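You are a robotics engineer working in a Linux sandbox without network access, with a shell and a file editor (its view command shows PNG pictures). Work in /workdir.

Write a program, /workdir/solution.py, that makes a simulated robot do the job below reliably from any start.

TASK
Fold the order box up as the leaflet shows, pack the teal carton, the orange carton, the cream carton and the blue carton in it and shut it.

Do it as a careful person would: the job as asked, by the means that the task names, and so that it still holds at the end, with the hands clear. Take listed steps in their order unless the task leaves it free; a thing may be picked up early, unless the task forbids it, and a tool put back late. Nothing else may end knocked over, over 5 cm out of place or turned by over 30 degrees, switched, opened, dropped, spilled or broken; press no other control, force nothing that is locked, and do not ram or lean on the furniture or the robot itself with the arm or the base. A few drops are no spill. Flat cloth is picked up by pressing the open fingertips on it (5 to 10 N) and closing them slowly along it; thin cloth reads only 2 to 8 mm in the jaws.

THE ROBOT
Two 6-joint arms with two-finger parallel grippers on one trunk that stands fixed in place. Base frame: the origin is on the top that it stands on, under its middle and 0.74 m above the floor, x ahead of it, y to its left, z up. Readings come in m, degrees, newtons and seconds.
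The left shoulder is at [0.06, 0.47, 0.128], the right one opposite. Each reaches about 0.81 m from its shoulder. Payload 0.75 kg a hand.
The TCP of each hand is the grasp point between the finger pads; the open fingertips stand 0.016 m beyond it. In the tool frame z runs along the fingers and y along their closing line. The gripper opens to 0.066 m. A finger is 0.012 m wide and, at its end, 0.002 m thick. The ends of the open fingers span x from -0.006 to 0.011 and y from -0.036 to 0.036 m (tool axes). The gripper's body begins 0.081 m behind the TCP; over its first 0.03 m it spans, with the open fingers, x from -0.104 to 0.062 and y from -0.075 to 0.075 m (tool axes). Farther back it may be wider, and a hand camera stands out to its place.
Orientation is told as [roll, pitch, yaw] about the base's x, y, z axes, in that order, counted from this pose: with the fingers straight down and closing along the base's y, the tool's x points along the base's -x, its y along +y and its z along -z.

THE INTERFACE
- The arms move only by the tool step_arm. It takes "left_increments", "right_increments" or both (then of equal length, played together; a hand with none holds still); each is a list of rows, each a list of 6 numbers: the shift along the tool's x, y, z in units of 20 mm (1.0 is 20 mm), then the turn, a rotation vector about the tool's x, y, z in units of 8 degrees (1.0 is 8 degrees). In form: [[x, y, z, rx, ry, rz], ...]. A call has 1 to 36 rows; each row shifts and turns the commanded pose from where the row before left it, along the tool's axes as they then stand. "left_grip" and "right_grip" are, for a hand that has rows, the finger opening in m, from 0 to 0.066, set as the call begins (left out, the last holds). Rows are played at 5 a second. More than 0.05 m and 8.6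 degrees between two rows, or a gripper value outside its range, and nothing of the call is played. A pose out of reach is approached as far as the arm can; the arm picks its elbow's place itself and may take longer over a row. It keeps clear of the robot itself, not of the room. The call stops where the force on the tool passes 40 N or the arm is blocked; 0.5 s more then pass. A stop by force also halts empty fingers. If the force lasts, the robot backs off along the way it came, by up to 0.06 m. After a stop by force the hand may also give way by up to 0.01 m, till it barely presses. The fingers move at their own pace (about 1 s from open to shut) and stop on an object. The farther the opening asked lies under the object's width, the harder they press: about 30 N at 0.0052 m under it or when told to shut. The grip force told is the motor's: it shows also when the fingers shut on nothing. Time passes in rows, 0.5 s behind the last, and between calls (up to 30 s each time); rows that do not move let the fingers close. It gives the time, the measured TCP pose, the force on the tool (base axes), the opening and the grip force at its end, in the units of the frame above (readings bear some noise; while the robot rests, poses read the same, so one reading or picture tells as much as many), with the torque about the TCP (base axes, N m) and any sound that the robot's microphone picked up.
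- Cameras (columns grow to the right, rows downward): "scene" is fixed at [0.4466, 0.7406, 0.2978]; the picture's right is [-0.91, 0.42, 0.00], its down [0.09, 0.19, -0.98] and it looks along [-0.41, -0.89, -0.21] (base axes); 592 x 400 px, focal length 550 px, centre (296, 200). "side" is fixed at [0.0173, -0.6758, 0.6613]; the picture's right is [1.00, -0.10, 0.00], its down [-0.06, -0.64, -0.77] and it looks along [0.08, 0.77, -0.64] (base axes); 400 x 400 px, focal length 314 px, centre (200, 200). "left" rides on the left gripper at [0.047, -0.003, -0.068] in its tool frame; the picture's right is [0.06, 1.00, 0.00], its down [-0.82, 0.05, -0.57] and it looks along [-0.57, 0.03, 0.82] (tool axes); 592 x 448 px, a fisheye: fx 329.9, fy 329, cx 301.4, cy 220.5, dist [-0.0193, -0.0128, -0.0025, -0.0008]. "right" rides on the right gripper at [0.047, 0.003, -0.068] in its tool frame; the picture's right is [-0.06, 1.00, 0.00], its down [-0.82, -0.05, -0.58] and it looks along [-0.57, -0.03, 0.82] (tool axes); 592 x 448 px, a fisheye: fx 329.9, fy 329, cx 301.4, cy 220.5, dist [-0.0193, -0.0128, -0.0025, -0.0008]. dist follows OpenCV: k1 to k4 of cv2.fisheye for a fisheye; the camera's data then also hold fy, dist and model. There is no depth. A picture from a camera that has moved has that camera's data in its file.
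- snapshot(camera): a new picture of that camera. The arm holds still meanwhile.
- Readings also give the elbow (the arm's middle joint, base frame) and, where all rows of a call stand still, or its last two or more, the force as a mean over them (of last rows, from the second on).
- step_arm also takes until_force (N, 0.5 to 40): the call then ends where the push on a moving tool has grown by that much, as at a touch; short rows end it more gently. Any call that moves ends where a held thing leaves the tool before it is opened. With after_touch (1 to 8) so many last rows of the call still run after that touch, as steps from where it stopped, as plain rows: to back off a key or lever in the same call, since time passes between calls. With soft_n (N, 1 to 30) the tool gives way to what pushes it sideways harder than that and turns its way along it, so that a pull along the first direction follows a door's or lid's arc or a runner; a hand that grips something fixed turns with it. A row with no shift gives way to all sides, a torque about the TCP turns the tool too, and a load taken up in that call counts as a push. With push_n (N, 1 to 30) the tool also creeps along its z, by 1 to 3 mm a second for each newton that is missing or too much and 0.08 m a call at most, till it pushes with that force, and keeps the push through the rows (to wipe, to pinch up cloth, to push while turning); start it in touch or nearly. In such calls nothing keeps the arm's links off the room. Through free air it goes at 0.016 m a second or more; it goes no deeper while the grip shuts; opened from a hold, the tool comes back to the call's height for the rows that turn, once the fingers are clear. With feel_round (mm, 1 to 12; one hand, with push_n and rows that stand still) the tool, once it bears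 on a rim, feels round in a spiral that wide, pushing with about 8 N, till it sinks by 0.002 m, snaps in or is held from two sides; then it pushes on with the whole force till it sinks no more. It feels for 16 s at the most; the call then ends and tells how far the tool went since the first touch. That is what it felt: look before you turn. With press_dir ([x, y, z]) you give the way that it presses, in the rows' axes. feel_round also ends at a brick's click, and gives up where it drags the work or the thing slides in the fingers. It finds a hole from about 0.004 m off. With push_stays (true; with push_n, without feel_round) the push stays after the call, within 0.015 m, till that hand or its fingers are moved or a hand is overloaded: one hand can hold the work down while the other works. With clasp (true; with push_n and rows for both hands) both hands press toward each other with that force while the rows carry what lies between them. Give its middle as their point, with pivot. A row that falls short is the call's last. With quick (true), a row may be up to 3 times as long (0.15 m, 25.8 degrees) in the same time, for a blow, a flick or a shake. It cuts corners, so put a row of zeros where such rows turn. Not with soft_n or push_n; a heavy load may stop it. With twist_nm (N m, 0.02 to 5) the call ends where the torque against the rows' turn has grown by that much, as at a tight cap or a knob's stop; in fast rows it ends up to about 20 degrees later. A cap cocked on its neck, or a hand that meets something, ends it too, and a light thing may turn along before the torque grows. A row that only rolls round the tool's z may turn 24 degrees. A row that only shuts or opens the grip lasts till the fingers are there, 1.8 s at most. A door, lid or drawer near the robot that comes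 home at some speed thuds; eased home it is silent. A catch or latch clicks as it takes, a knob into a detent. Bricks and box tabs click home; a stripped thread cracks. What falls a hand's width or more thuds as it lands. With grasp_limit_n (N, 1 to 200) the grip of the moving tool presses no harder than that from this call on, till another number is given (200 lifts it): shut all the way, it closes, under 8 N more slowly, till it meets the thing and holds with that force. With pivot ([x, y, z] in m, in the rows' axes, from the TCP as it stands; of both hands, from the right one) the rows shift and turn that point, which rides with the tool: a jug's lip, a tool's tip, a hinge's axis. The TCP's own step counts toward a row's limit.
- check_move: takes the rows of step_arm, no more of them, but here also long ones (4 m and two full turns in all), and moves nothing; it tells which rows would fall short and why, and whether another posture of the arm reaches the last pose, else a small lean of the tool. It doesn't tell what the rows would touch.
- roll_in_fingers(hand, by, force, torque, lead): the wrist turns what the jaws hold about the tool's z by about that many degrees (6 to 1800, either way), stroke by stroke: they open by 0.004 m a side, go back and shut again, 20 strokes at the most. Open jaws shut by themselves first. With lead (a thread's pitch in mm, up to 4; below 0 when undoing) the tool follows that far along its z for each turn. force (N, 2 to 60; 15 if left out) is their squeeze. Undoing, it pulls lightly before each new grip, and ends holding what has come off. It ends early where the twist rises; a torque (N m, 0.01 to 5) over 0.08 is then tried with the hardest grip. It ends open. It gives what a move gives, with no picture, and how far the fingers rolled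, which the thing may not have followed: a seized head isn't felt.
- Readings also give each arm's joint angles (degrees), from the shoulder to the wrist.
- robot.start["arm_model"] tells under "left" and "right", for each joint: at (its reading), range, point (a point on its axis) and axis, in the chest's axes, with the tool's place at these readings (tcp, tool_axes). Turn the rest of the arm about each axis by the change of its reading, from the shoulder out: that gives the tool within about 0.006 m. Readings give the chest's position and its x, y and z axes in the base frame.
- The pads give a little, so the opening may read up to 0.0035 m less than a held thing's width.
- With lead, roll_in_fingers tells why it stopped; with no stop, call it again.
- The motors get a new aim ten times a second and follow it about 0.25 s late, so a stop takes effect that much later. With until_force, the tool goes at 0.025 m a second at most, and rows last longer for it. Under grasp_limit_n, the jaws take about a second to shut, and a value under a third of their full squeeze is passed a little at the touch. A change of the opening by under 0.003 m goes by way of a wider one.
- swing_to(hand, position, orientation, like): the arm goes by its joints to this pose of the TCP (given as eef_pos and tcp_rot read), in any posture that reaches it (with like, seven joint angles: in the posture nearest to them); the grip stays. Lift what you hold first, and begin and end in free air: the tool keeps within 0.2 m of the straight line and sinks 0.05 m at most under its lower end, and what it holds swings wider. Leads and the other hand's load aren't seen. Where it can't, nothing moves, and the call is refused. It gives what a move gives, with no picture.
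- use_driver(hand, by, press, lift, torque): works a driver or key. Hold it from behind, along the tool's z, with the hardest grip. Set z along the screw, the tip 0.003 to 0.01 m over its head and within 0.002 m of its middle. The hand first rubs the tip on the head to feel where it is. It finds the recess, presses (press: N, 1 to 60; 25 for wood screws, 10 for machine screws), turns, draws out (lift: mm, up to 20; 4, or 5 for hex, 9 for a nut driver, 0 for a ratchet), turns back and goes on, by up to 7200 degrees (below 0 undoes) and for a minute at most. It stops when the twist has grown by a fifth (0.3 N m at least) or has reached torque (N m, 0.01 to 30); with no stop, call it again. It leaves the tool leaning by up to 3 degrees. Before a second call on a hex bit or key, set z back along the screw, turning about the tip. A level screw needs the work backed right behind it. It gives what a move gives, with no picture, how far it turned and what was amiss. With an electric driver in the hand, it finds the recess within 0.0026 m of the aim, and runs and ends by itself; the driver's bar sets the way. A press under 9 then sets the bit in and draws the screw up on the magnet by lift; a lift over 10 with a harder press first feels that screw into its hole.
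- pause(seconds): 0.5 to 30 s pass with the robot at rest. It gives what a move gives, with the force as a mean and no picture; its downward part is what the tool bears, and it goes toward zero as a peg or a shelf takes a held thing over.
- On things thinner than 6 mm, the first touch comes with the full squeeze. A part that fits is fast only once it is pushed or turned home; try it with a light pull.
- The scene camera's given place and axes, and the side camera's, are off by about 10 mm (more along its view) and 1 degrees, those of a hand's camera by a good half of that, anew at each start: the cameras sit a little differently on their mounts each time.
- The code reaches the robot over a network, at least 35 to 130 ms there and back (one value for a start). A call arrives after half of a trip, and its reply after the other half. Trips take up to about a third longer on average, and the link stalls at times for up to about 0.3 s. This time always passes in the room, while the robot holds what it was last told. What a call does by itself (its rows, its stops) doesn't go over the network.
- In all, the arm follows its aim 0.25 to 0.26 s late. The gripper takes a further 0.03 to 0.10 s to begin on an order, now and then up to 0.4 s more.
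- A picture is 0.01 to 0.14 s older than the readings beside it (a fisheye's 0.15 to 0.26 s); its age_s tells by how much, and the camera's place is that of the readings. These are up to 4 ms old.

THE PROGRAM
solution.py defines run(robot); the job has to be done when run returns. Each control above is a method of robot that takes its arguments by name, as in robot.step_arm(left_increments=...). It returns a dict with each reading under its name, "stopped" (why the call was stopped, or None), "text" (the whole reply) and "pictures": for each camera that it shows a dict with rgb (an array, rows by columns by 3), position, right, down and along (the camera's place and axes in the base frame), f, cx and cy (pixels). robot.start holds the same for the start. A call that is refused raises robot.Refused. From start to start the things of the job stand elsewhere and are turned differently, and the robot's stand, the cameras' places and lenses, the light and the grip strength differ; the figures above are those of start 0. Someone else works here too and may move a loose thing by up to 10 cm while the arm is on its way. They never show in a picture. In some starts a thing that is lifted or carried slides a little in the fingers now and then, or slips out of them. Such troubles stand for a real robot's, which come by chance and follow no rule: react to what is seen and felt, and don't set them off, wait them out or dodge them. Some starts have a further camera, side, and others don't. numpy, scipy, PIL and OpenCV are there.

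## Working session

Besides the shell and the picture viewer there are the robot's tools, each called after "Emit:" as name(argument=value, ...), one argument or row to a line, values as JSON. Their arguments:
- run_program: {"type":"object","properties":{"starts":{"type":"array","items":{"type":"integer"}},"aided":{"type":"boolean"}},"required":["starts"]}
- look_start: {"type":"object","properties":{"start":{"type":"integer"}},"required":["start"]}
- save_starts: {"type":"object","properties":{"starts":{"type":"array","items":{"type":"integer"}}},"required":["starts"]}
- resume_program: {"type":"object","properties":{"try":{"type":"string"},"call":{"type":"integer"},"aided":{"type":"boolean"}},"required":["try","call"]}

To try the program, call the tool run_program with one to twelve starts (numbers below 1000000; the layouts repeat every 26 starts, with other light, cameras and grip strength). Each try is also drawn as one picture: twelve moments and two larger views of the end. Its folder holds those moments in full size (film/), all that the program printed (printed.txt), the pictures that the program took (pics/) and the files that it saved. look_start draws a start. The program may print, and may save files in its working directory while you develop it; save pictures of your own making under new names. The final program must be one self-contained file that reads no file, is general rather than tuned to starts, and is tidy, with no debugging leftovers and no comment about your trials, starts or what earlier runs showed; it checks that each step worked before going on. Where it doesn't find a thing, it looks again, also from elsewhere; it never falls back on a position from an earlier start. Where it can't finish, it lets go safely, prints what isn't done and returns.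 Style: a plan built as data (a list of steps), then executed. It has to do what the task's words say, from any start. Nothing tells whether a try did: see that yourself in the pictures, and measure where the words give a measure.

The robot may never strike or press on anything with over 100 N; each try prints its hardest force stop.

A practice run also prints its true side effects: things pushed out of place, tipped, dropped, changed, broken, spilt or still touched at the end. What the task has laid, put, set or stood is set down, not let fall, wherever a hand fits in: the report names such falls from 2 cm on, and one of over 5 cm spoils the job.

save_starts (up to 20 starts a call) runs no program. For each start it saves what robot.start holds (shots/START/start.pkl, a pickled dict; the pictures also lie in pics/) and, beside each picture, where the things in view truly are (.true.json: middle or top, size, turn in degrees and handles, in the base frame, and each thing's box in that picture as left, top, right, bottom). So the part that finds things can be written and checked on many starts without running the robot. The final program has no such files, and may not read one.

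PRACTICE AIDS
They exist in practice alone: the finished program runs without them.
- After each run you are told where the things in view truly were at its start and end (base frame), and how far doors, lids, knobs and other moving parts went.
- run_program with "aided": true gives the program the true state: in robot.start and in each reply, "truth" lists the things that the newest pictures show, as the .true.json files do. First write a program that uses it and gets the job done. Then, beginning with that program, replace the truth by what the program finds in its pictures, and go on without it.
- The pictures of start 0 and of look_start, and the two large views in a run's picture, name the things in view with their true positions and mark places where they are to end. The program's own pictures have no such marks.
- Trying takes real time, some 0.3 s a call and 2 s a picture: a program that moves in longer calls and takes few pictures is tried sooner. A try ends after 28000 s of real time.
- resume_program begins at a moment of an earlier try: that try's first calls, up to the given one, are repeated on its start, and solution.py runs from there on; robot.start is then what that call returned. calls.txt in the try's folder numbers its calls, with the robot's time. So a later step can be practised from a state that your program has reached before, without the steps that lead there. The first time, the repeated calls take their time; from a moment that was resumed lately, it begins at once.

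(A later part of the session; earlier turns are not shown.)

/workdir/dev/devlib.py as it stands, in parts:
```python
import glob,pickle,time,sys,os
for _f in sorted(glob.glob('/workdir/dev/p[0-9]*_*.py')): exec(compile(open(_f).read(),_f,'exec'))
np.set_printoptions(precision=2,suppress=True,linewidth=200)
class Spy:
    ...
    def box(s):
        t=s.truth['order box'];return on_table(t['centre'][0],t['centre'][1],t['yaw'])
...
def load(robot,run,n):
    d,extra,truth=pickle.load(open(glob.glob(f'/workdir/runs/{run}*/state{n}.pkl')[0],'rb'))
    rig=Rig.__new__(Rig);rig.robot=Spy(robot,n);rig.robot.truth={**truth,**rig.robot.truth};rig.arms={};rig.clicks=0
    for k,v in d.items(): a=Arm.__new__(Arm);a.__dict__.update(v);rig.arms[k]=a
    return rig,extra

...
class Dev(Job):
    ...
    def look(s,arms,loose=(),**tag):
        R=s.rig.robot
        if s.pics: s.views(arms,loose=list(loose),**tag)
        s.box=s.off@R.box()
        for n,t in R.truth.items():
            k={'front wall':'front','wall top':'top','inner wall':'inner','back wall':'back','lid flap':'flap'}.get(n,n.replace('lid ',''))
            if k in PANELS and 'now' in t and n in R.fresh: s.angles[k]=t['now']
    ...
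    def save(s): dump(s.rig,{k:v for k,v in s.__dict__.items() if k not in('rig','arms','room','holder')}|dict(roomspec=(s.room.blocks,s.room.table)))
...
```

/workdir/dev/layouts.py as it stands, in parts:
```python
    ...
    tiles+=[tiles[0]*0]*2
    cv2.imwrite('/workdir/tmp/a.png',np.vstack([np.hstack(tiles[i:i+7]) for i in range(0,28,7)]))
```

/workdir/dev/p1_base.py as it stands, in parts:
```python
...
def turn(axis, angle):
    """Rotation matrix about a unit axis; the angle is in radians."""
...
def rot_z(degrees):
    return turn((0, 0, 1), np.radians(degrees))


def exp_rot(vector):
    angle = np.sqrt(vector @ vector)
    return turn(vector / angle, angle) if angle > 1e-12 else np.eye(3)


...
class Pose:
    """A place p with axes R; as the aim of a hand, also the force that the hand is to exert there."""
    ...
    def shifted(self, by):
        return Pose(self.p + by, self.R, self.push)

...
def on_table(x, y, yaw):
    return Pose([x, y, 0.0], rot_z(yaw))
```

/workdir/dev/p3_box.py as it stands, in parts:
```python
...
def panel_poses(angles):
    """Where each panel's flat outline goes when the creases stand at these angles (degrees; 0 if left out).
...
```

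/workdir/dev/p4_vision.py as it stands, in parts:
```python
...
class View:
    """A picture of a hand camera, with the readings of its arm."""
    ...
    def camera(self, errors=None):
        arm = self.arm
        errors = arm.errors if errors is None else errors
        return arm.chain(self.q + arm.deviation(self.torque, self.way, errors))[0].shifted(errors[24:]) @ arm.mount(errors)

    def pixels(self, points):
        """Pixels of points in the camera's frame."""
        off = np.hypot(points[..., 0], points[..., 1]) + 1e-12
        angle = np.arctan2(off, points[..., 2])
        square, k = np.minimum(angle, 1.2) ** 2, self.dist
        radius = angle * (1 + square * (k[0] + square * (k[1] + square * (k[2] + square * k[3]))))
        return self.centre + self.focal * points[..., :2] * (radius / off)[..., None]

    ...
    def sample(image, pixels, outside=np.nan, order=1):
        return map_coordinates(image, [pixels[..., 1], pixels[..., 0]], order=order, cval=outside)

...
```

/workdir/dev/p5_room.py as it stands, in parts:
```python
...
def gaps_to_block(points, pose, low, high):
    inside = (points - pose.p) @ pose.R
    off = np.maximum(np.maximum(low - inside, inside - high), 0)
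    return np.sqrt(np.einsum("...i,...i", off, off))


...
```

```bash
cd /workdir; cat > tmp/lsv.py <<'E'
import sys;sys.path.insert(0,'dev')
from devlib import *
import re
run=sys.argv[1]
fs=sorted(glob.glob(f'runs/{run}/v*.pkl'),key=lambda f:int(re.search(r'v(\d+)\.pkl',f)[1]))
for f in fs:
    d=pickle.load(open(f,'rb'))
    print(f.split('/')[-1],d['arm']['name'][0],d['step'][:24],d.get('loose'),d.get('carton',''),'w%.0f'%(d['arm']['width']*1e3))
d=pickle.load(open(fs[-1],'rb'))
print({k:v for k,v in d['truth'].items() if k in('order box','teal carton','picking tray','lid','leaflet')})
print([ (k,v) for k,v in d['pic'].items() if k!='rgb'])
E
python3 tmp/lsv.py 057_start0 | cut -c1-900
```

```text
v5.pkl l  None  w66
v6.pkl r  None  w66
v9.pkl l  None  w66
v10.pkl r  None  w66
v13.pkl l  None  w66
v14.pkl r  None  w66
v17.pkl l  None  w66
v18.pkl r  None  w66
v21.pkl l  None  w66
v22.pkl r  None  w66
v25.pkl l  None  w66
v26.pkl r  None  w66
v29.pkl l  None  w66
v30.pkl r  None  w66
v33.pkl l  None  w66
v34.pkl r  None  w66
v37.pkl l fold the left side up []  w66
v43.pkl r fold the left side up []  w66
v51.pkl l fold the left side up []  w0
v52.pkl r fold the left side up []  w0
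v55.pkl l fold the left side up []  w0
v60.pkl r fold the left side up []  w0
v66.pkl r fold the left side up ['left side']  w51
v75.pkl l fold the left side up ['left side', 'left front ear', 'left back ear']  w0
v76.pkl r fold the left side up ['left side', 'left front ear', 'left back ear']  w55
v79.pkl r fold the right side up []  w55
v86.pkl l fold the right side up []  w0
v93.pkl l fold the right side up ['right side']  w58
v102.pkl l fold the right side up ['right side', 'right front ear', 'right back ear']  w55
v103.pkl r fold the right side up ['right side', 'right front ear', 'right back ear']  w0
v106.pkl r turn the right front ear []  w0
v111.pkl l turn the right front ear []  w55
v119.pkl l turn the right front ear ['right front ear']  w25
v120.pkl r turn the right front ear ['right front ear']  w0
v124.pkl r turn the right back ear  []  w0
v129.pkl l turn the right back ear  []  w25
v137.pkl l turn the right back ear  ['right back ear']  w25
v138.pkl r turn the right back ear  ['right back ear']  w0
v141.pkl r turn the left back ear i []  w0
v148.pkl r turn the left back ear i []  w30
v153.pkl l turn the left back ear i []  w25
v158.pkl r turn the left back ear i []  w30
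v166.pkl l turn the left back ear i ['left back ear']  w0
v167.pkl r turn the left back ear i ['left back ear']  w25
v171.pkl l turn the left front ear  []  w0
v176.pkl r turn the left front ear  []  w25
v184.pkl l turn the left front ear  ['left front ear']  w0
v185.pkl r turn the left front ear  ['left front ear']  w25
v188.pkl r bend the front wall up []  w25
v195.pkl r bend the front wall up []  w30
v200.pkl l bend the front wall up []  w0
v205.pkl r bend the front wall up []  w30
v212.pkl r bend the front wall up ['front', 'top', 'inner']  w47
v224.pkl l bend the front wall up ['front', 'top', 'inner']  w0
v225.pkl r bend the front wall up ['front', 'top', 'inner']  w40
v229.pkl r roll the inner wall into []  w40
v236.pkl r roll the inner wall into []  w30
v241.pkl l roll the inner wall into []  w0
v246.pkl r roll the inner wall into []  w30
v272.pkl l roll the inner wall into ['front', 'top', 'inner', 'left side', 'right side']  w0
v273.pkl r roll the inner wall into ['front', 'top', 'inner', 'left side', 'right side']  w54
v277.pkl r crease the back wall []  w54
v284.pkl r crease the back wall []  w30
v287.pkl l crease the back wall []  w0
v292.pkl r crease the back wall []  w30
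v295.pkl r crease the back wall []  w30
v305.pkl l crease the back wall ['back']  w0
v306.pkl r crease the back wall ['back']  w30
v310.pkl r fold the flap up []  w30
v315.pkl l fold the flap up []  w0
v330.pkl l fold the flap up ['flap']  w55
v331.pkl r fold the flap up ['flap']  w0
v334.pkl r fold the left wing up []  w0
v339.pkl l fold the left wing up []  w55
v352.pkl l fold the left wing up ['left wing']  w55
v353.pkl r fold the left wing up ['left wing']  w0
v357.pkl l fold the right wing up []  w55
v362.pkl r fold the right wing up []  w0
v376.pkl l fold the right wing up ['right wing']  w0
v377.pkl r fold the right wing up ['right wing']  w55
v381.pkl r raise the lid []  w55
v388.pkl r raise the lid []  w30
v392.pkl l raise the lid []  w0
v399.pkl l raise the lid []  w30
v402.pkl l raise the lid []  w30
v408.pkl r raise the lid []  w30
v414.pkl l raise the lid ['back', 'lid']  w0
v415.pkl r raise the lid ['back', 'lid']  w55
v419.pkl l pack the teal carton [] teal w66
v425.pkl l pack the teal carton []  w42
v430.pkl l pack the teal carton [] teal w50
v432.pkl l pack the teal carton [] teal w50
v436.pkl l pack the orange carton [] orange w66
v442.pkl l pack the orange carton []  w39
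v447.pkl l pack the orange carton [] orange w47
v449.pkl l pack the orange carton [] orange w47
v453.pkl l pack the cream carton [] cream w66
v459.pkl l pack the cream carton []  w35
v464.pkl l pack the cream carton [] cream w43
v466.pkl l pack the cream carton [] cream w43
v470.pkl l pack the blue carton [] blue w66
v476.pkl l pack the blue carton []  w39
v481.pkl l pack the blue carton [] blue w48
v483.pkl l pack the blue carton [] blue w48
v486.pkl l shut the lid []  w48
v490.pkl r shut the lid []  w55
v507.pkl l shut the lid ['back', 'lid', 'flap']  w0
v508.pkl r shut the lid ['back', 'lid', 'flap']  w0
v516.pkl l shut the lid []  w0
v517.pkl r shut the lid []  w0
{'order box': {'name': 'order box', 'centre': [0.217, -0.039, 0.002], 'size': [0.193, 0.143, 0.003], 'yaw': -150.0, 'tilt': 0, 'foot_top_z': [0.0, 0.003]}, 'teal carton': {'name': 'teal carton', 'centre': [0.237, -0.001, 0.013], 'size': [0.058, 0.042, 0.02], 'yaw': 118.0, 'tilt': 0, 'foot_top_z': [0.003, 0.023]}, 'picking tray': {'name': 'picking tray', 'centre': [0.128, 0.197, 0.006], 'size': [0.17, 0.2, 0.012], 'yaw': 93.0, 'tilt': 0, 'foot_top_z': [0.0, 0.012]}, 'lid': {'name': 'order box lid', 'centre': [0.22, -0.044, 0.048], 'moves': 'turns', 'axis': [-0.87, -0.5, 0.0], 'pivot': [0.253, -0.102, 0.049], 'now': 93.6, 'shut_open': [90.0, 0.0]}}
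[('position', array([ 0.23, -0.4 ,  0.28])), ('right', array([ 0.07,  1.  , -0.02])), ('down', array([ 0.83, -0.05,  0.56])), ('along', array([ 0.55, -0.06, -0.83])), ('f', 329.9), ('cx', 301.4), ('cy', 220.5), ('fy', 329.0), ('dist', array([-0.02, -0.01, -0.  , -0.  ])), ('model', 'fisheye'), ('age_s', 0.24)]
```

```bash
cd /workdir; cat > dev/vlib.py <<'E'
import sys;sys.path.insert(0,'/workdir/dev')
from devlib import *
import re
from PIL import Image
NAMES={'front wall':'front','wall top':'top','inner wall':'inner','back wall':'back','lid flap':'flap'}
def files(run): return sorted(glob.glob(f'/workdir/runs/{run}/v[0-9]*.pkl'),key=lambda f:(f.split('/')[-2],int(re.search(r'v(\d+)\.pkl',f)[1])))
def mkarm(d):
    a=Arm.__new__(Arm);a.__dict__.update(d);return a
def loadv(f):
    d=pickle.load(open(f,'rb'));d['A']=mkarm(d['arm']);d['O']=mkarm(d['other']);d['f']=f.split('runs/')[1][:-4]
    T=d['truth'];off=d['off'] or Pose([0,0,0]);t=T.get('order box')
    if t: d['tbox']=off@on_table(*t['centre'][:2],t['yaw']);d['tilt']=t['tilt']
    ang=dict.fromkeys(PANELS,0.);d['stale']=set()
    for n,t in T.items():
        k=NAMES.get(n,n.replace('lid ',''))
        if k in PANELS and 'now' in t:
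            ang[k]=t['now']
            if n not in d['fresh']: d['stale'].add(k)
    ang['floor']=d['angles'].get('floor',0) and d['tilt']
    d['tang']=ang
    d['tcart']={n:off@Pose(np.subtract(T[n+' carton']['centre'],[0,0,CARTONS[n][2]/2]),rot_z(T[n+' carton']['yaw'])) for n in CARTONS if n+' carton' in T}
    if 'picking tray' in T: d['ttray']=off@on_table(*T['picking tray']['centre'][:2],T['picking tray']['yaw'])
    return d
def view_of(d): return View(d['pic'],d['A'])
def draw(v,box,ang,img=None,col=(255,0,0),cam=None,s=1):
    img=cv2.resize(v.rgb.astype(np.uint8),None,fx=s,fy=s,interpolation=cv2.INTER_CUBIC) if img is None else img
    C=(cam or v.camera()).inv()
    for n,p in panel_poses(ang).items():
        o=PANELS[n][3]
        for a,b in zip(o,np.roll(o,-1,0)):
            P=(C@box@p)@np.linspace([*a,CARD],[*b,CARD],12)
            if P[:,2].min()>0.01: cv2.polylines(img,[(((v.pixels(P)+.5)*s-.5)*16).astype(np.int32)],False,col,1,cv2.LINE_AA,4)
    return img
def sheet(imgs,cols=3,out='/workdir/tmp/a.png'):
    while len(imgs)%cols: imgs.append(np.zeros_like(imgs[0]))
    Image.fromarray(np.vstack([np.hstack(imgs[i:i+cols]) for i in range(0,len(imgs),cols)])).save(out)
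def label(img,t): cv2.putText(img,t,(4,img.shape[0]-8),0,.5,(255,255,0),1,cv2.LINE_AA);return img
E
cat > tmp/show.py <<'E'
import sys;sys.path.insert(0,'dev')
from vlib import *
run=sys.argv[1];raw='raw' in sys.argv;o=[]
for n in sys.argv[2:]:
    if n=='raw': continue
    d=loadv(f'/workdir/runs/{run}/v{n}.pkl');v=view_of(d)
    o.append(label(v.rgb.astype(np.uint8) if raw else draw(v,d['tbox'],d['tang']),f"{n} {d['step']} {d['A'].name}"))
sheet(o,3 if len(o)>4 else 2)
E
python3 tmp/show.py 057_start0 55 60 66 75 76 111 119 212 224 raw
```

```text
(no output)
```

View /workdir/tmp/a.png

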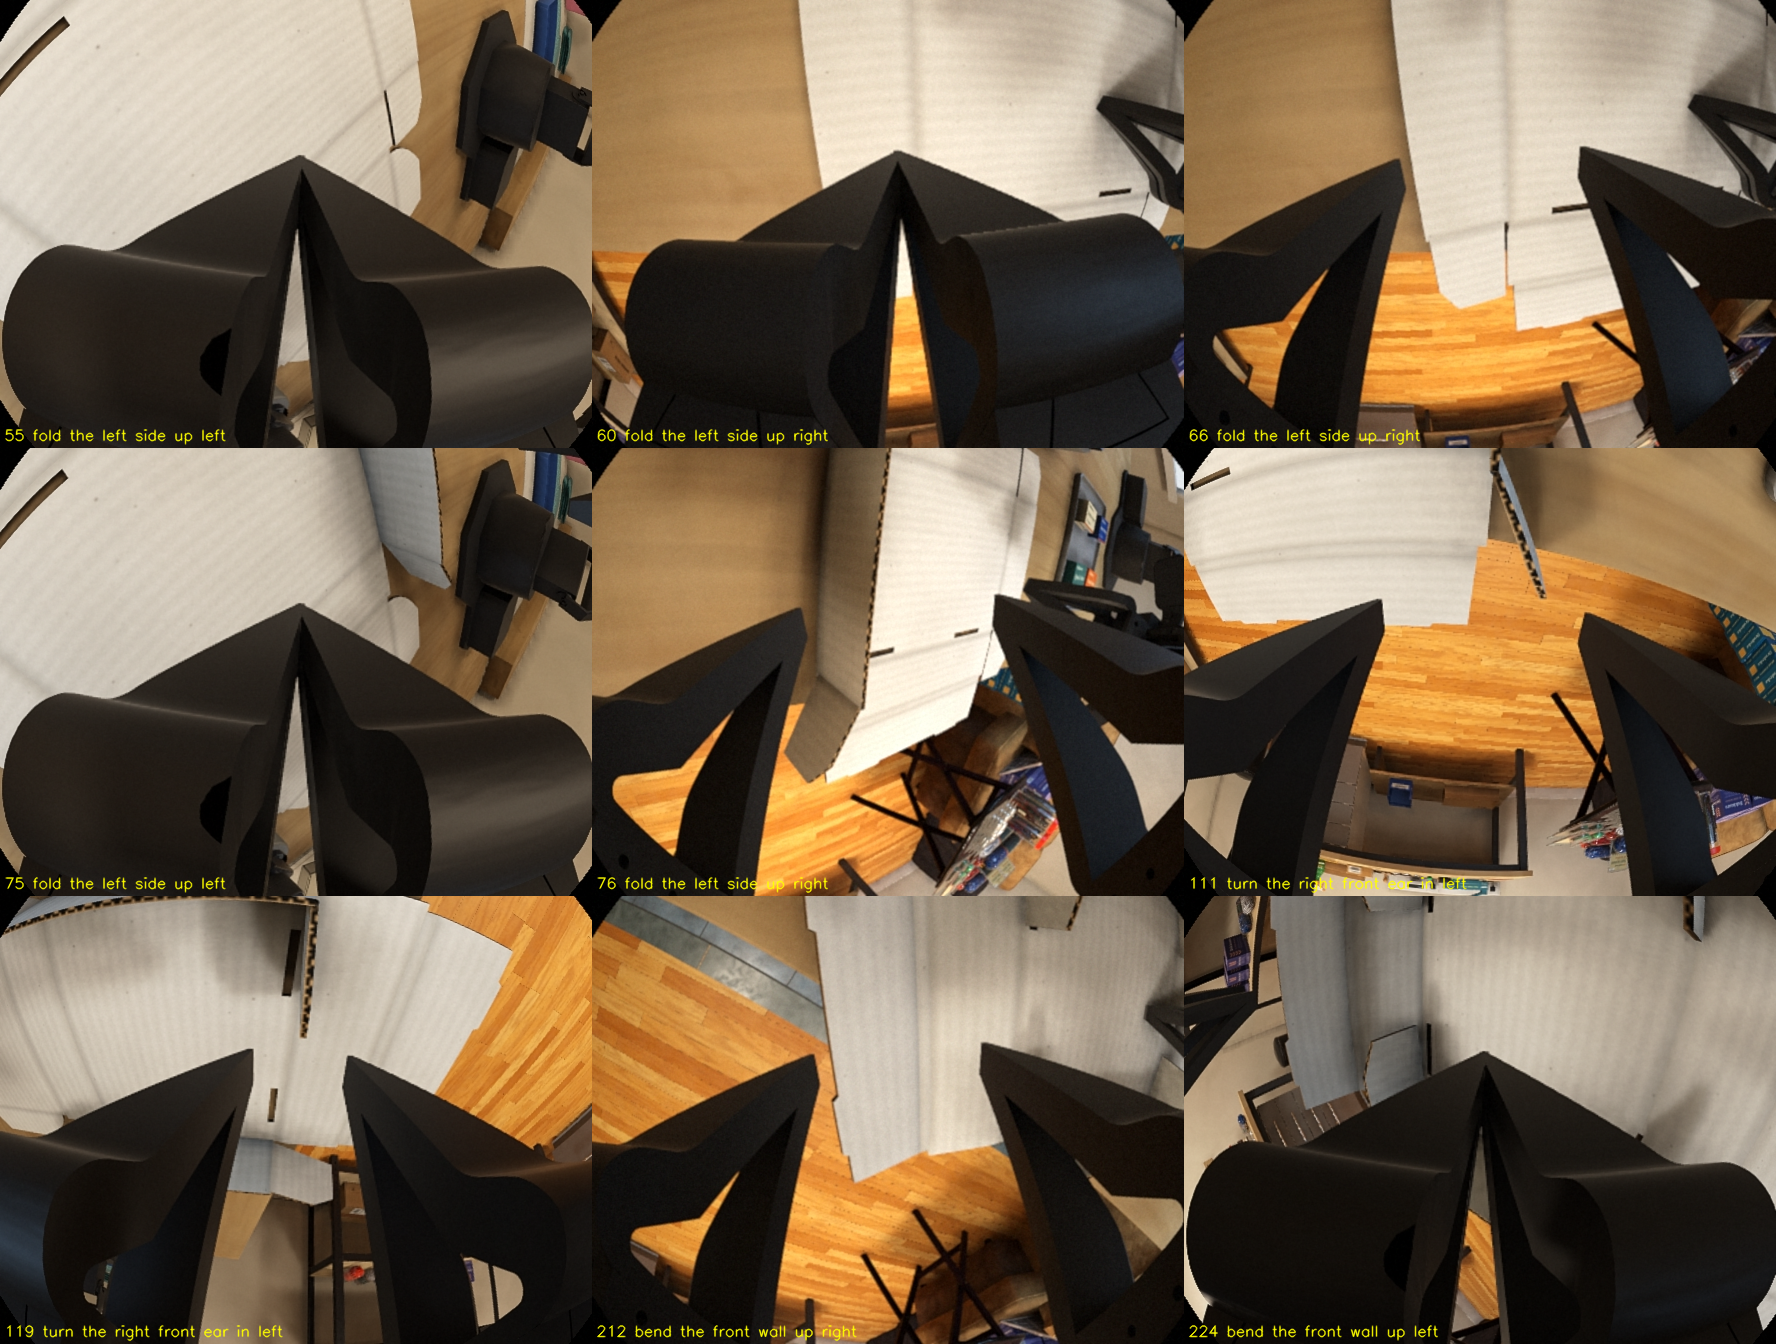

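```bash
cd /workdir; python3 tmp/show.py 057_start0 246 272 273 310 315 330 353 415 425; cp tmp/a.png tmp/b.png; python3 tmp/show.py 057_start2 $(python3 tmp/lsv.py 057_start2 | grep -E "^v" | tail -26 | sed -n '1p;2p;3p;13p;15p;21p;22p;23p;24p' | sed 's/v\([0-9]*\).*/\1/') raw
```

```text
(no output)
```

View /workdir/tmp/b.png

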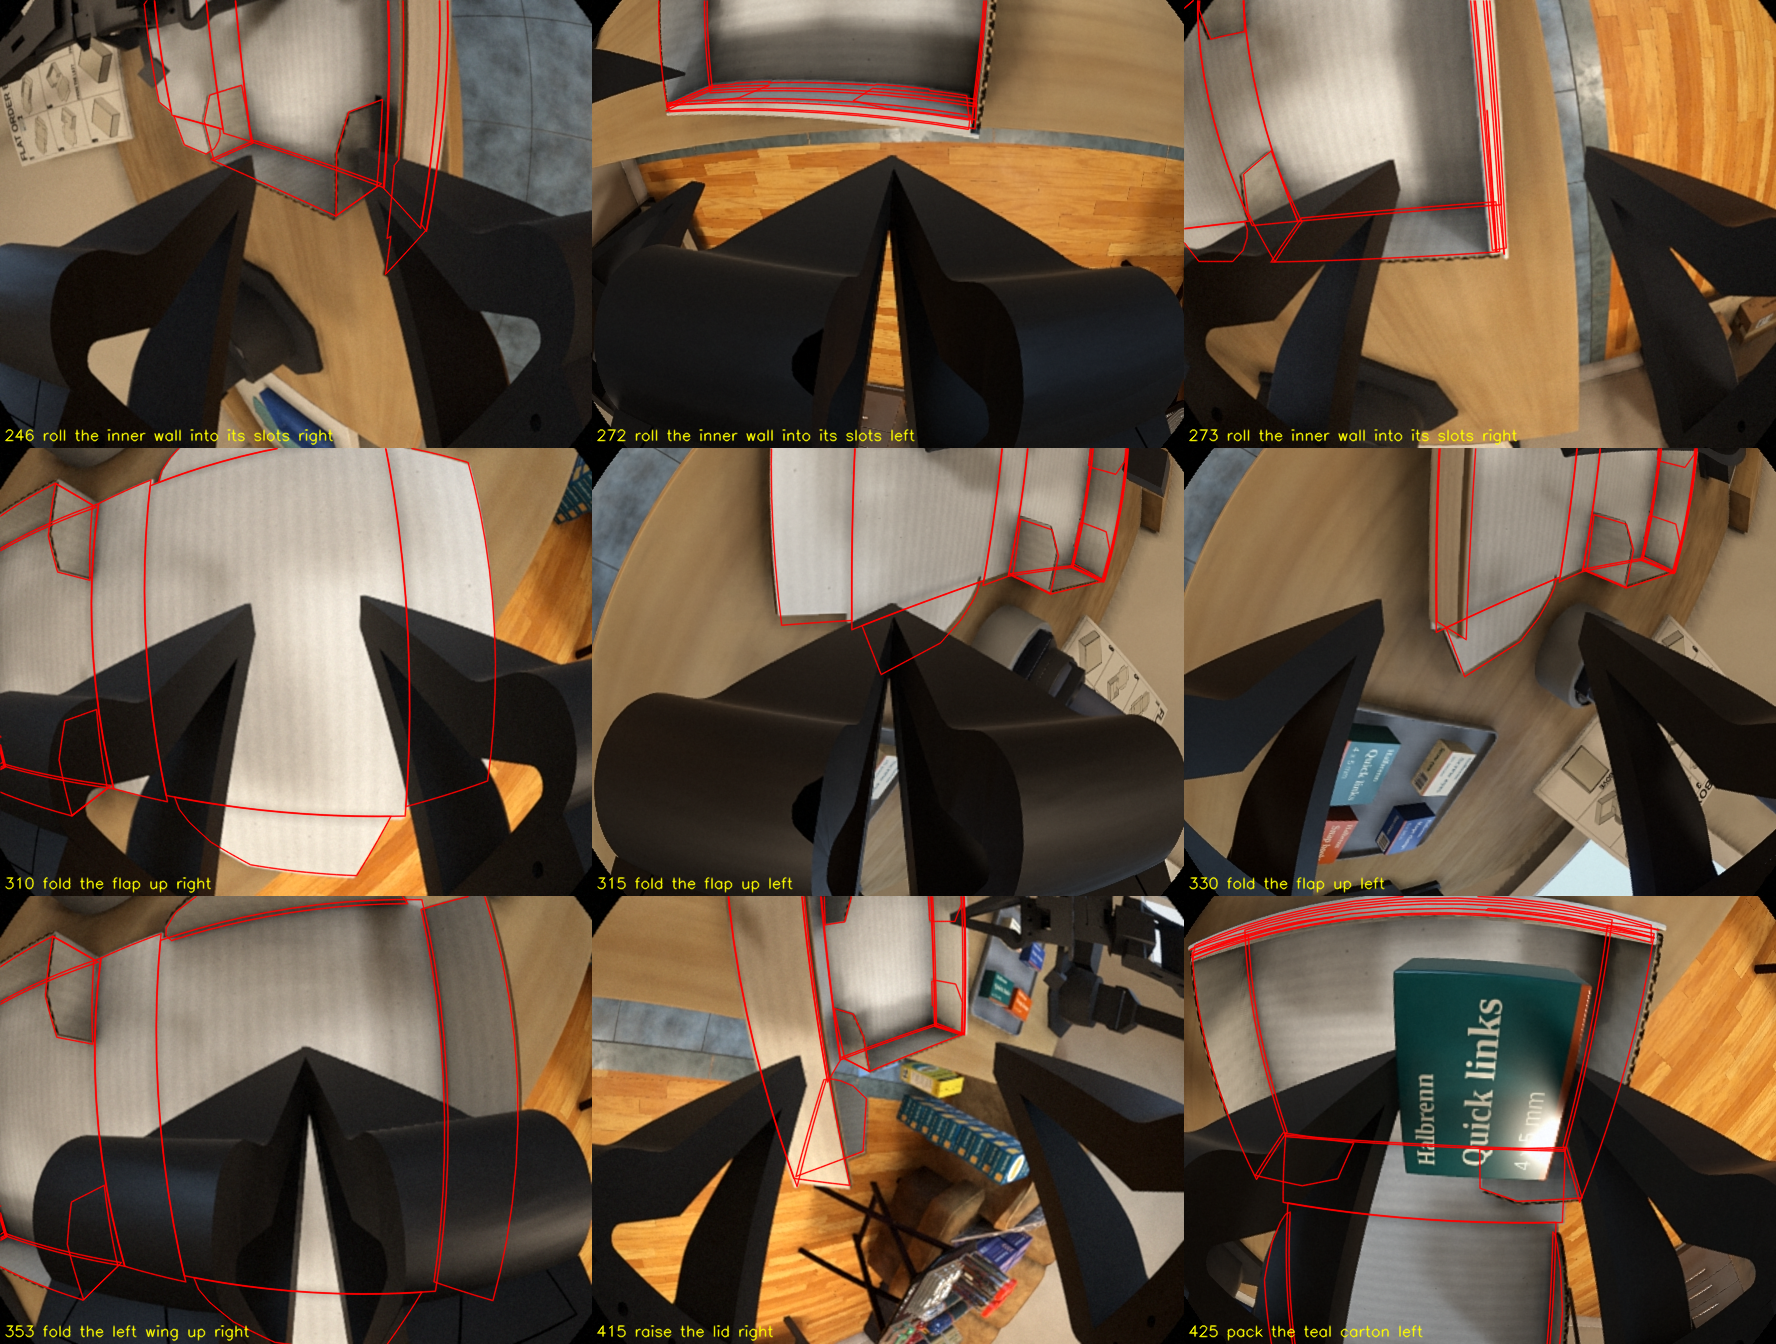

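View /workdir/tmp/a.png

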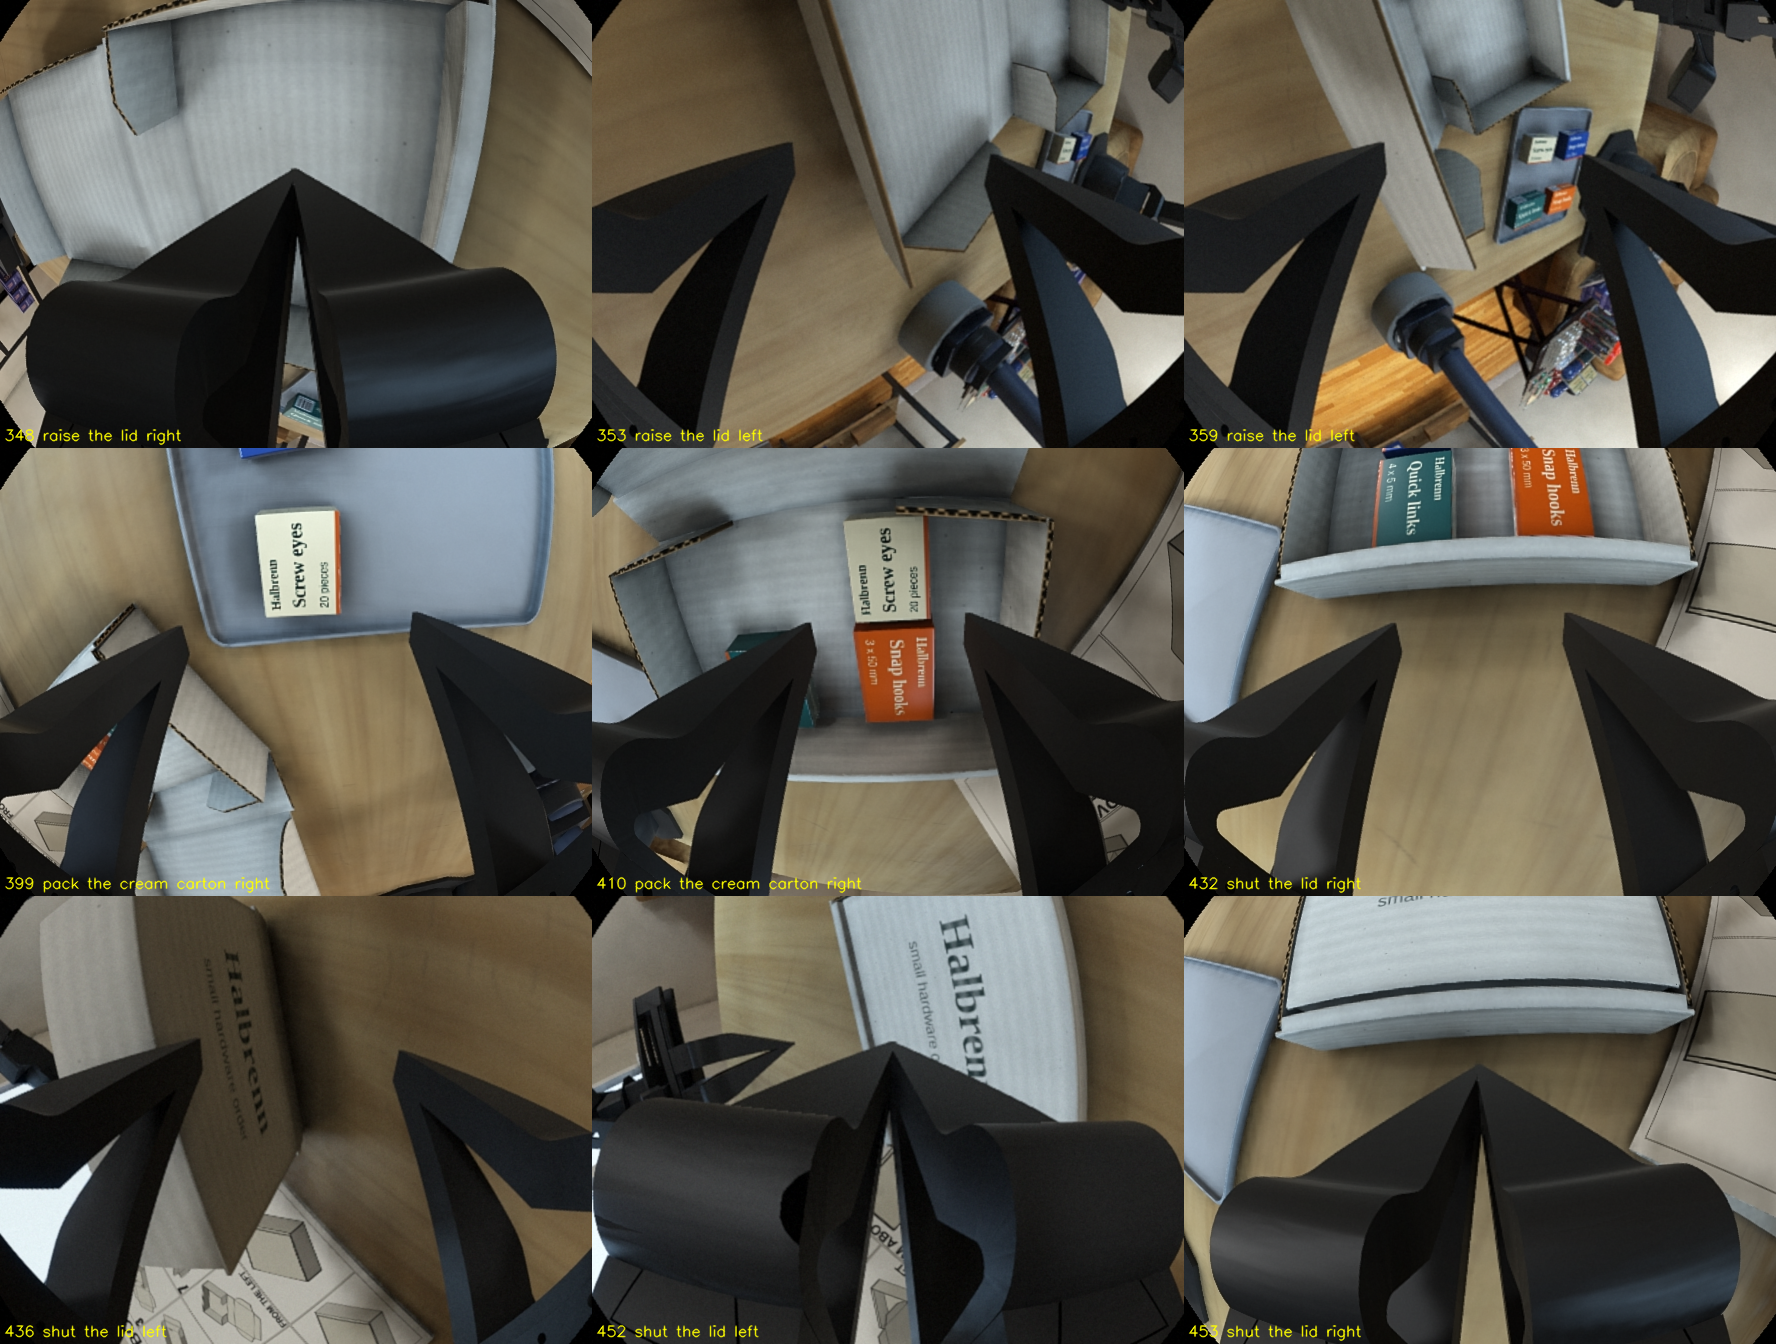

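```bash
cd /workdir; cat > tmp/jumps.py <<'E'
import sys;sys.path.insert(0,'dev')
from vlib import *
for run in sorted(glob.glob('runs/05[4-7]_*')):
    last={};lb=None
    for f in files(run[5:]):
        d=pickle.load(open(f,'rb'));T=d['truth']
        for n in ['picking tray','leaflet']+[c+' carton' for c in CARTONS]:
            if n in T and n in d['fresh']:
                c=np.array(T[n]['centre'])
                if n in last and np.linalg.norm(c-last[n][0])>.012 and ('carton' not in n or c[2]<.03 and np.linalg.norm(c[:2]-T['order box']['centre'][:2])>.09 and last[n][0][2]<.03):
                    print(f[5:],d['step'],n,last[n],'->',c,T[n]['yaw'],'tray',T['picking tray']['centre'])
                last[n]=(c,T[n]['yaw'])
        if d['off'] and 'order box' in d['fresh']:
            t=T['order box'];b=d['off']@on_table(*t['centre'][:2],t['yaw']);g=b.gap(d['box'])
            if g[0]>.015 or g[1]>7: print('   box',f[5:],d['step'],d.get('loose'),'%.0f mm %.0f deg'%(g[0]*1e3,g[1]))
E
python3 tmp/jumps.py
```

```text
   box dir/runs/054_start1/v244.pkl roll the inner wall into its slots ['front', 'top', 'inner', 'left side', 'right side'] 17 mm 0 deg
   box dir/runs/054_start1/v245.pkl roll the inner wall into its slots ['front', 'top', 'inner', 'left side', 'right side'] 17 mm 0 deg
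   box dir/runs/054_start1/v249.pkl roll the inner wall into its slots [] 111 mm 24 deg
   box dir/runs/054_start1/v297.pkl roll the inner wall into its slots ['front', 'top', 'inner', 'left side', 'right side'] 28 mm 1 deg
   box dir/runs/054_start1/v298.pkl roll the inner wall into its slots ['front', 'top', 'inner', 'left side', 'right side'] 28 mm 1 deg
   box dir/runs/054_start13/v247.pkl roll the inner wall into its slots ['front', 'top', 'inner', 'left side', 'right side'] 19 mm 1 deg
   box dir/runs/054_start13/v248.pkl roll the inner wall into its slots ['front', 'top', 'inner', 'left side', 'right side'] 20 mm 1 deg
   box dir/runs/054_start13/v277.pkl roll the inner wall into its slots ['front', 'top', 'inner', 'left side', 'right side'] 31 mm 0 deg
   box dir/runs/054_start13/v278.pkl roll the inner wall into its slots ['front', 'top', 'inner', 'left side', 'right side'] 31 mm 0 deg
   box dir/runs/054_start18/v49.pkl fold the left side up [] 29 mm 13 deg
   box dir/runs/054_start18/v50.pkl fold the left side up [] 29 mm 13 deg
   box dir/runs/054_start18/v318.pkl roll the inner wall into its slots ['front', 'top', 'inner', 'left side', 'right side'] 55 mm 13 deg
   box dir/runs/054_start18/v319.pkl roll the inner wall into its slots ['front', 'top', 'inner', 'left side', 'right side'] 55 mm 13 deg
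   box dir/runs/054_start18/v404.pkl roll the inner wall into its slots ['front', 'top', 'inner', 'left side', 'right side'] 46 mm 8 deg
   box dir/runs/054_start18/v405.pkl roll the inner wall into its slots ['front', 'top', 'inner', 'left side', 'right side'] 46 mm 8 deg
   box dir/runs/054_start18/v446.pkl roll the inner wall into its slots ['front', 'top', 'inner', 'left side', 'right side'] 19 mm 2 deg
   box dir/runs/054_start18/v447.pkl roll the inner wall into its slots ['front', 'top', 'inner', 'left side', 'right side'] 19 mm 2 deg
   box dir/runs/056_start0/v273.pkl roll the inner wall into its slots ['front', 'top', 'inner', 'left side', 'right side'] 62 mm 9 deg
   box dir/runs/056_start0/v274.pkl roll the inner wall into its slots ['front', 'top', 'inner', 'left side', 'right side'] 62 mm 9 deg
   box dir/runs/056_start0/v313.pkl roll the inner wall into its slots ['front', 'top', 'inner', 'left side', 'right side'] 16 mm 1 deg
   box dir/runs/056_start0/v314.pkl roll the inner wall into its slots ['front', 'top', 'inner', 'left side', 'right side'] 16 mm 1 deg
   box dir/runs/056_start0/v318.pkl roll the inner wall into its slots [] 91 mm 48 deg
   box dir/runs/056_start0/v611.pkl shut the lid ['back', 'lid', 'flap'] 16 mm 7 deg
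   box dir/runs/056_start0/v612.pkl shut the lid ['back', 'lid', 'flap'] 16 mm 7 deg
   box dir/runs/056_start0/v649.pkl shut the lid [] 32 mm 1 deg
   box dir/runs/056_start0/v694.pkl shut the lid [] 5 mm 18 deg
   box dir/runs/056_start1/v570.pkl shut the lid [] 35 mm 1 deg
   box dir/runs/056_start1/v581.pkl shut the lid [] 19 mm 1 deg
   box dir/runs/056_start1/v591.pkl shut the lid [] 22 mm 4 deg
   box dir/runs/056_start1/v602.pkl shut the lid [] 26 mm 7 deg
   box dir/runs/056_start1/v612.pkl shut the lid [] 26 mm 7 deg
   box dir/runs/056_start1/v624.pkl shut the lid [] 24 mm 2 deg
   box dir/runs/056_start1/v666.pkl shut the lid ['back', 'lid', 'flap'] 14 mm 8 deg
   box dir/runs/056_start1/v667.pkl shut the lid ['back', 'lid', 'flap'] 14 mm 8 deg
   box dir/runs/056_start18/v51.pkl fold the left side up [] 30 mm 14 deg
   box dir/runs/056_start18/v52.pkl fold the left side up [] 30 mm 14 deg
   box dir/runs/056_start18/v67.pkl fold the left side up [] 16 mm 7 deg
   box dir/runs/056_start18/v68.pkl fold the left side up [] 16 mm 7 deg
   box dir/runs/056_start18/v98.pkl fold the left side up ['left side', 'left front ear', 'left back ear'] 30 mm 3 deg
   box dir/runs/056_start18/v99.pkl fold the left side up ['left side', 'left front ear', 'left back ear'] 30 mm 3 deg
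   box dir/runs/056_start18/v368.pkl roll the inner wall into its slots ['front', 'top', 'inner', 'left side', 'right side'] 17 mm 0 deg
   box dir/runs/056_start18/v369.pkl roll the inner wall into its slots ['front', 'top', 'inner', 'left side', 'right side'] 17 mm 0 deg
   box dir/runs/056_start18/v414.pkl roll the inner wall into its slots ['front', 'top', 'inner', 'left side', 'right side'] 16 mm 9 deg
   box dir/runs/056_start18/v415.pkl roll the inner wall into its slots ['front', 'top', 'inner', 'left side', 'right side'] 16 mm 9 deg
   box dir/runs/056_start18/v457.pkl roll the inner wall into its slots ['front', 'top', 'inner', 'left side', 'right side'] 21 mm 0 deg
   box dir/runs/056_start18/v458.pkl roll the inner wall into its slots ['front', 'top', 'inner', 'left side', 'right side'] 21 mm 0 deg
   box dir/runs/056_start18/v470.pkl roll the inner wall into its slots [] 37 mm 8 deg
   box dir/runs/056_start18/v515.pkl roll the inner wall into its slots ['front', 'top', 'inner', 'left side', 'right side'] 44 mm 7 deg
   box dir/runs/056_start18/v516.pkl roll the inner wall into its slots ['front', 'top', 'inner', 'left side', 'right side'] 44 mm 7 deg
   box dir/runs/056_start2/v591.pkl shut the lid ['back', 'lid', 'flap'] 21 mm 4 deg
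   box dir/runs/056_start2/v592.pkl shut the lid ['back', 'lid', 'flap'] 21 mm 4 deg
   box dir/runs/056_start2/v606.pkl shut the lid ['back', 'lid', 'flap'] 32 mm 19 deg
   box dir/runs/056_start2/v607.pkl shut the lid ['back', 'lid', 'flap'] 32 mm 19 deg
   box dir/runs/056_start2/v642.pkl shut the lid ['back', 'lid', 'flap'] 85 mm 6 deg
   box dir/runs/056_start2/v643.pkl shut the lid ['back', 'lid', 'flap'] 85 mm 6 deg
dir/runs/056_start3/v547.pkl pack the blue carton blue carton (array([ 0.17, -0.29,  0.01]), -87.0) -> [ 0.17 -0.24  0.01] -88.0 tray [0.127, -0.25, 0.006]
   box dir/runs/056_start6/v498.pkl shut the lid ['back', 'lid', 'flap'] 84 mm 1 deg
   box dir/runs/056_start6/v499.pkl shut the lid ['back', 'lid', 'flap'] 84 mm 1 deg
   box dir/runs/056_start6/v537.pkl shut the lid ['back', 'lid', 'flap'] 80 mm 3 deg
   box dir/runs/056_start6/v538.pkl shut the lid ['back', 'lid', 'flap'] 80 mm 3 deg
   box dir/runs/056_start7/v289.pkl roll the inner wall into its slots ['front', 'top', 'inner', 'left side', 'right side'] 17 mm 2 deg
   box dir/runs/056_start7/v290.pkl roll the inner wall into its slots ['front', 'top', 'inner', 'left side', 'right side'] 17 mm 2 deg
   box dir/runs/056_start7/v668.pkl shut the lid ['back', 'lid', 'flap'] 29 mm 5 deg
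   box dir/runs/056_start7/v669.pkl shut the lid ['back', 'lid', 'flap'] 29 mm 5 deg
   box dir/runs/056_start7/v691.pkl shut the lid ['back', 'lid', 'flap'] 55 mm 2 deg
   box dir/runs/056_start7/v692.pkl shut the lid ['back', 'lid', 'flap'] 55 mm 2 deg
   box dir/runs/056_start7/v702.pkl shut the lid [] 62 mm 5 deg
   box dir/runs/056_start7/v705.pkl shut the lid [] 13 mm 14 deg
   box dir/runs/056_start7/v722.pkl shut the lid [] 14 mm 19 deg
   box dir/runs/056_start7/v790.pkl shut the lid ['back', 'lid', 'flap'] 27 mm 4 deg
   box dir/runs/056_start7/v791.pkl shut the lid ['back', 'lid', 'flap'] 27 mm 4 deg
dir/runs/057_start1/v465.pkl pack the blue carton blue carton (array([0.09, 0.23, 0.01]), 94.0) -> [0.17 0.18 0.01] 96.0 tray [0.133, 0.196, 0.006]
   box dir/runs/057_start4/v278.pkl roll the inner wall into its slots ['front', 'top', 'inner', 'left side', 'right side'] 14 mm 11 deg
   box dir/runs/057_start4/v279.pkl roll the inner wall into its slots ['front', 'top', 'inner', 'left side', 'right side'] 14 mm 11 deg
dir/runs/057_start7/v315.pkl crease the back wall teal carton (array([ 0.07, -0.2 ,  0.01]), -93.0) -> [-0.03 -0.24  0.01] -65.0 tray [0.114, -0.247, 0.006]
dir/runs/057_start7/v315.pkl crease the back wall orange carton (array([ 0.06, -0.28,  0.01]), -99.0) -> [ 0.   -0.31  0.01] -71.0 tray [0.114, -0.247, 0.006]
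dir/runs/057_start7/v315.pkl crease the back wall cream carton (array([ 0.16, -0.21,  0.01]), -99.0) -> [ 0.06 -0.2   0.01] -71.0 tray [0.114, -0.247, 0.006]
dir/runs/057_start7/v315.pkl crease the back wall blue carton (array([ 0.15, -0.29,  0.01]), -93.0) -> [ 0.09 -0.28  0.01] -65.0 tray [0.114, -0.247, 0.006]
dir/runs/057_start7/v376.pkl crease the back wall picking tray (array([ 0.11, -0.25,  0.01]), -96.0) -> [ 0.03 -0.26  0.01] -67.0 tray [0.029, -0.258, 0.006]
```

```bash
cd /workdir; cat > dev/p4_edges.py <<'E'


# ---------------------------------------------------------------- fitting things to their edges

class Shape:
    """A thing of flat panels that creases join, with marks along its edges.

    Its state is x, y, z (m), its yaw and the angles of its creases (degrees)."""

    def __init__(self, panels, thickness, holes=()):
        self.panels, self.thickness, names, rows = panels, thickness, list(panels), []
        self.turns = np.eye(len(panels), dtype=bool)  # for each panel, the creases that move it
        for number, (name, (parent, point, axis, outline)) in enumerate(panels.items()):
            self.turns[number] |= self.turns[names.index(parent or name)]
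            creases = {child: (p, x) for child, (up, p, x, _) in panels.items() if up and name in (up, child)}
            for ring in [outline, *(() if parent else holes)]:
                for a, b in zip(ring, np.roll(ring, -1, axis=0)):
                    length = np.linalg.norm(b - a)
                    along, inward = (b - a) / length, (b - a)[::-1] * [-1, 1] / length
                    on = [child for child, (p, x) in creases.items() if np.abs((np.array([a, b]) - p[:2]) @ [x[1], -x[0]]).max() < 1e-4]
                    kinds = ([(names.index(parent), 0, *-inward, 0)] * (name in on) if on else
                             [(number, face, 0, 0, -face) for face in (1, -1)])
                    rows += [(number, *(a + along * t), *along, *inward, *kind)
                             for t in np.arange(0.003, length - 0.002, 0.003) for kind in kinds]
        rows = np.array(rows)
        self.panel, self.neighbour, self.face, self.beyond = rows[:, 7].astype(int) * 0 + rows[:, 0].astype(int), rows[:, 7].astype(int), rows[:, 8], rows[:, 9:]
        self.place = np.c_[rows[:, 1:3], (1 + self.face) * thickness / 2]
        self.along, self.inward = (np.c_[rows[:, i:i + 2], np.zeros(len(rows))] for i in (3, 5))
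        self.low, self.high = (np.array([[*end(outline, axis=0), z] for *_, outline in panels.values()])
                               for end, z in ((np.min, 0), (np.max, thickness)))

    def poses(self, state):
        poses = {None: Pose(state[:3], rot_z(state[3]))}
        for (name, (parent, point, axis, _)), angle in zip(self.panels.items(), np.radians(state[4:])):
            R = turn(axis, angle)
            poses[name] = poses[parent] @ Pose(point - R @ point, R)
        return [poses[name] for name in self.panels]

    def blocks(self, state):
        return list(zip(self.poses(state), self.low, self.high))


def dot(a, b):
    return np.einsum("...i,...i", a, b)


def ray_hits(origin, rays, blocks):
    """For each block and ray, the part of the ray's length at which it enters the block; inf where it passes by."""
    R, p, low, high = (np.array(part, np.float32) for part in zip(*((pose.R, pose.p, low, high) for pose, low, high in blocks)))
    origin, rays = ((origin - p)[:, None] @ R).swapaxes(1, 2).astype(np.float32), R.swapaxes(1, 2) @ rays.T.astype(np.float32) + np.float32(1e-12)
    a, b = (low[..., None] + 0.0003 - origin) / rays, (high[..., None] - 0.0003 - origin) / rays
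    enter, leave = np.minimum(a, b).max(axis=1), np.maximum(a, b).min(axis=1)
    return np.where((enter < leave) & (leave > 0), enter, np.inf)


REACH = 36  # pixels that are searched on either side of a mark


def marks_in(view, shape, state, nudge, others, stride=2):
    """The marks that a view should show: how far each goes across its edge with the state and the nudge (pixels), and what is there."""
    pivot, camera, poses = view.pivot, view.eye, shape.poses(state)
    camera = Pose(pivot + nudge[:3], exp_rot(nudge[3:])) @ camera.shifted(-pivot)
    R, p = np.array([pose.R for pose in poses]), np.array([pose.p for pose in poses])
    points = np.einsum("mij,mj->mi", R[shape.panel], shape.place) + p[shape.panel]
    seen = camera.inv()
    pixels = view.pixels(seen @ points)
    use = np.flatnonzero(view.sample(view.blocked, pixels, outside=1, order=0) == 0)
    panel, face, points, pixels = shape.panel[use], shape.face[use], points[use], pixels[use]
    along, inward = (np.einsum("mij,mj->mi", R[panel], each[use]) for each in (shape.along, shape.inward))
    beyond, rays = np.einsum("mij,mj->mi", R[shape.neighbour[use]], shape.beyond[use]), points - camera.p
    across = np.cross(along, rays)
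    across /= -np.copysign(np.linalg.norm(across, axis=1) + 1e-12, dot(across, inward))[:, None]
    facing, outline = face * dot(R[panel, :, 2], rays) < 0, dot(across, beyond) < 0
    points += across * ((face == 0) & outline)[:, None] * shape.thickness * 0.55
    pixels = view.pixels(seen @ points)
    normal, tangent = ((view.pixels(seen @ (points + 1e-4 * way)) - pixels) * 1e4 for way in (across, along))
    scale = np.linalg.norm(normal, axis=1)
    hits = ray_hits(camera.p, rays, list(zip(poses, shape.low, shape.high)) + others)
    hits[panel, np.arange(len(use))] = hits[shape.neighbour[use], np.arange(len(use))] = np.inf
    first = hits.min(axis=0)
    rim = np.abs(dot(across, beyond)) * shape.thickness * scale
    kind = np.select([face == 0, facing], [np.where(outline, 3, 4), np.where(outline | (rim < 1.5), 1, 0)], np.where(outline & (rim > 2.5), 2, -1))
    kind[(first < 0.995) | (points[:, 2] < -0.002)] = -1
    across *= scale[:, None]
    moment = np.cross(points, across)
    hinges = np.array([np.r_[pose.R @ axis, np.cross(pose @ point, pose.R @ axis)] for pose, (_, point, axis, _) in zip(poses, shape.panels.values())])
    slopes = np.c_[across, np.radians(np.cross(points - state[:3], across)[:, 2]), np.radians(np.c_[moment, across] @ hinges.T) * shape.turns[panel],
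                   -across, -np.cross(points - pivot, across)]
    keep = kind >= 0
    return dict(pixels=pixels[keep], normal=(normal / scale[:, None])[keep], slopes=slopes[keep], kind=kind[keep], backed=np.isfinite(first)[keep],
                length=np.linalg.norm(tangent, axis=1)[keep] * 0.003, panel=panel[keep], rim=rim[keep], use=use[keep], fold=dot(inward, beyond)[keep])


BOX = Shape(PANELS, CARD, SLOTS)
E
cat >> dev/vlib.py <<'E'
def state_of(box,ang): return np.r_[box.p,box.yaw,[ang[n] for n in PANELS]]
def prep(d):
    v=view_of(d);v.eye=v.camera();v.pivot=d['A'].tip.p;return v
COL=[(255,0,0),(0,255,0),(0,128,255),(255,0,255),(255,255,0)]
def drawm(v,m,s=1,mask=True):
    img=v.rgb.copy()
    if mask: img[v.blocked>0]=img[v.blocked>0]*.6+[50,0,0]
    img=cv2.resize(img.clip(0,255).astype(np.uint8),None,fx=s,fy=s,interpolation=cv2.INTER_CUBIC)
    for p,k in zip(m['pixels'],m['kind']): cv2.circle(img,tuple((((p+.5)*s-.5)*16).astype(int).tolist()),16,COL[k],-1,cv2.LINE_AA,4)
    return img
E
cat > tmp/show2.py <<'E'
import sys;sys.path.insert(0,'dev')
from vlib import *
o=[]
for n in sys.argv[1:]:
    if 'start' in n: run=n;continue
    d=loadv(f'/workdir/runs/{run}/v{n}.pkl');v=prep(d);t=time.time()
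    m=marks_in(v,BOX,state_of(d['tbox'],d['tang']),np.zeros(6),[]);print(len(BOX.face),len(m['kind']),time.time()-t)
    o.append(label(drawm(v,m,1.5),f"{n} {d['step']} {d['A'].name}"))
sheet(o,2)
E
python3 tmp/show2.py 057_start0 76 246 272 057_start2 348 353 453
```

```text
Traceback (most recent call last):
  File "/workdir/tmp/show2.py", line 2, in <module>
    from vlib import *
  File "/workdir/dev/vlib.py", line 2, in <module>
    from devlib import *
  File "/workdir/dev/devlib.py", line 2, in <module>
    for _f in sorted(glob.glob('/workdir/dev/p[0-9]*_*.py')): exec(compile(open(_f).read(),_f,'exec'))
                                                              ~~~~^^^^^^^^^^^^^^^^^^^^^^^^^^^^^^^^^^^^
  File "/workdir/dev/p4_edges.py", line 94, in <module>
    BOX = Shape(PANELS, CARD, SLOTS)
  File "/workdir/dev/p4_edges.py", line 21, in __init__
    kinds = ([(names.index(parent), 0, *-inward, 0)] * (name in on) if on else
               ~~~~~~~~~~~^^^^^^^^
ValueError: None is not in list
```

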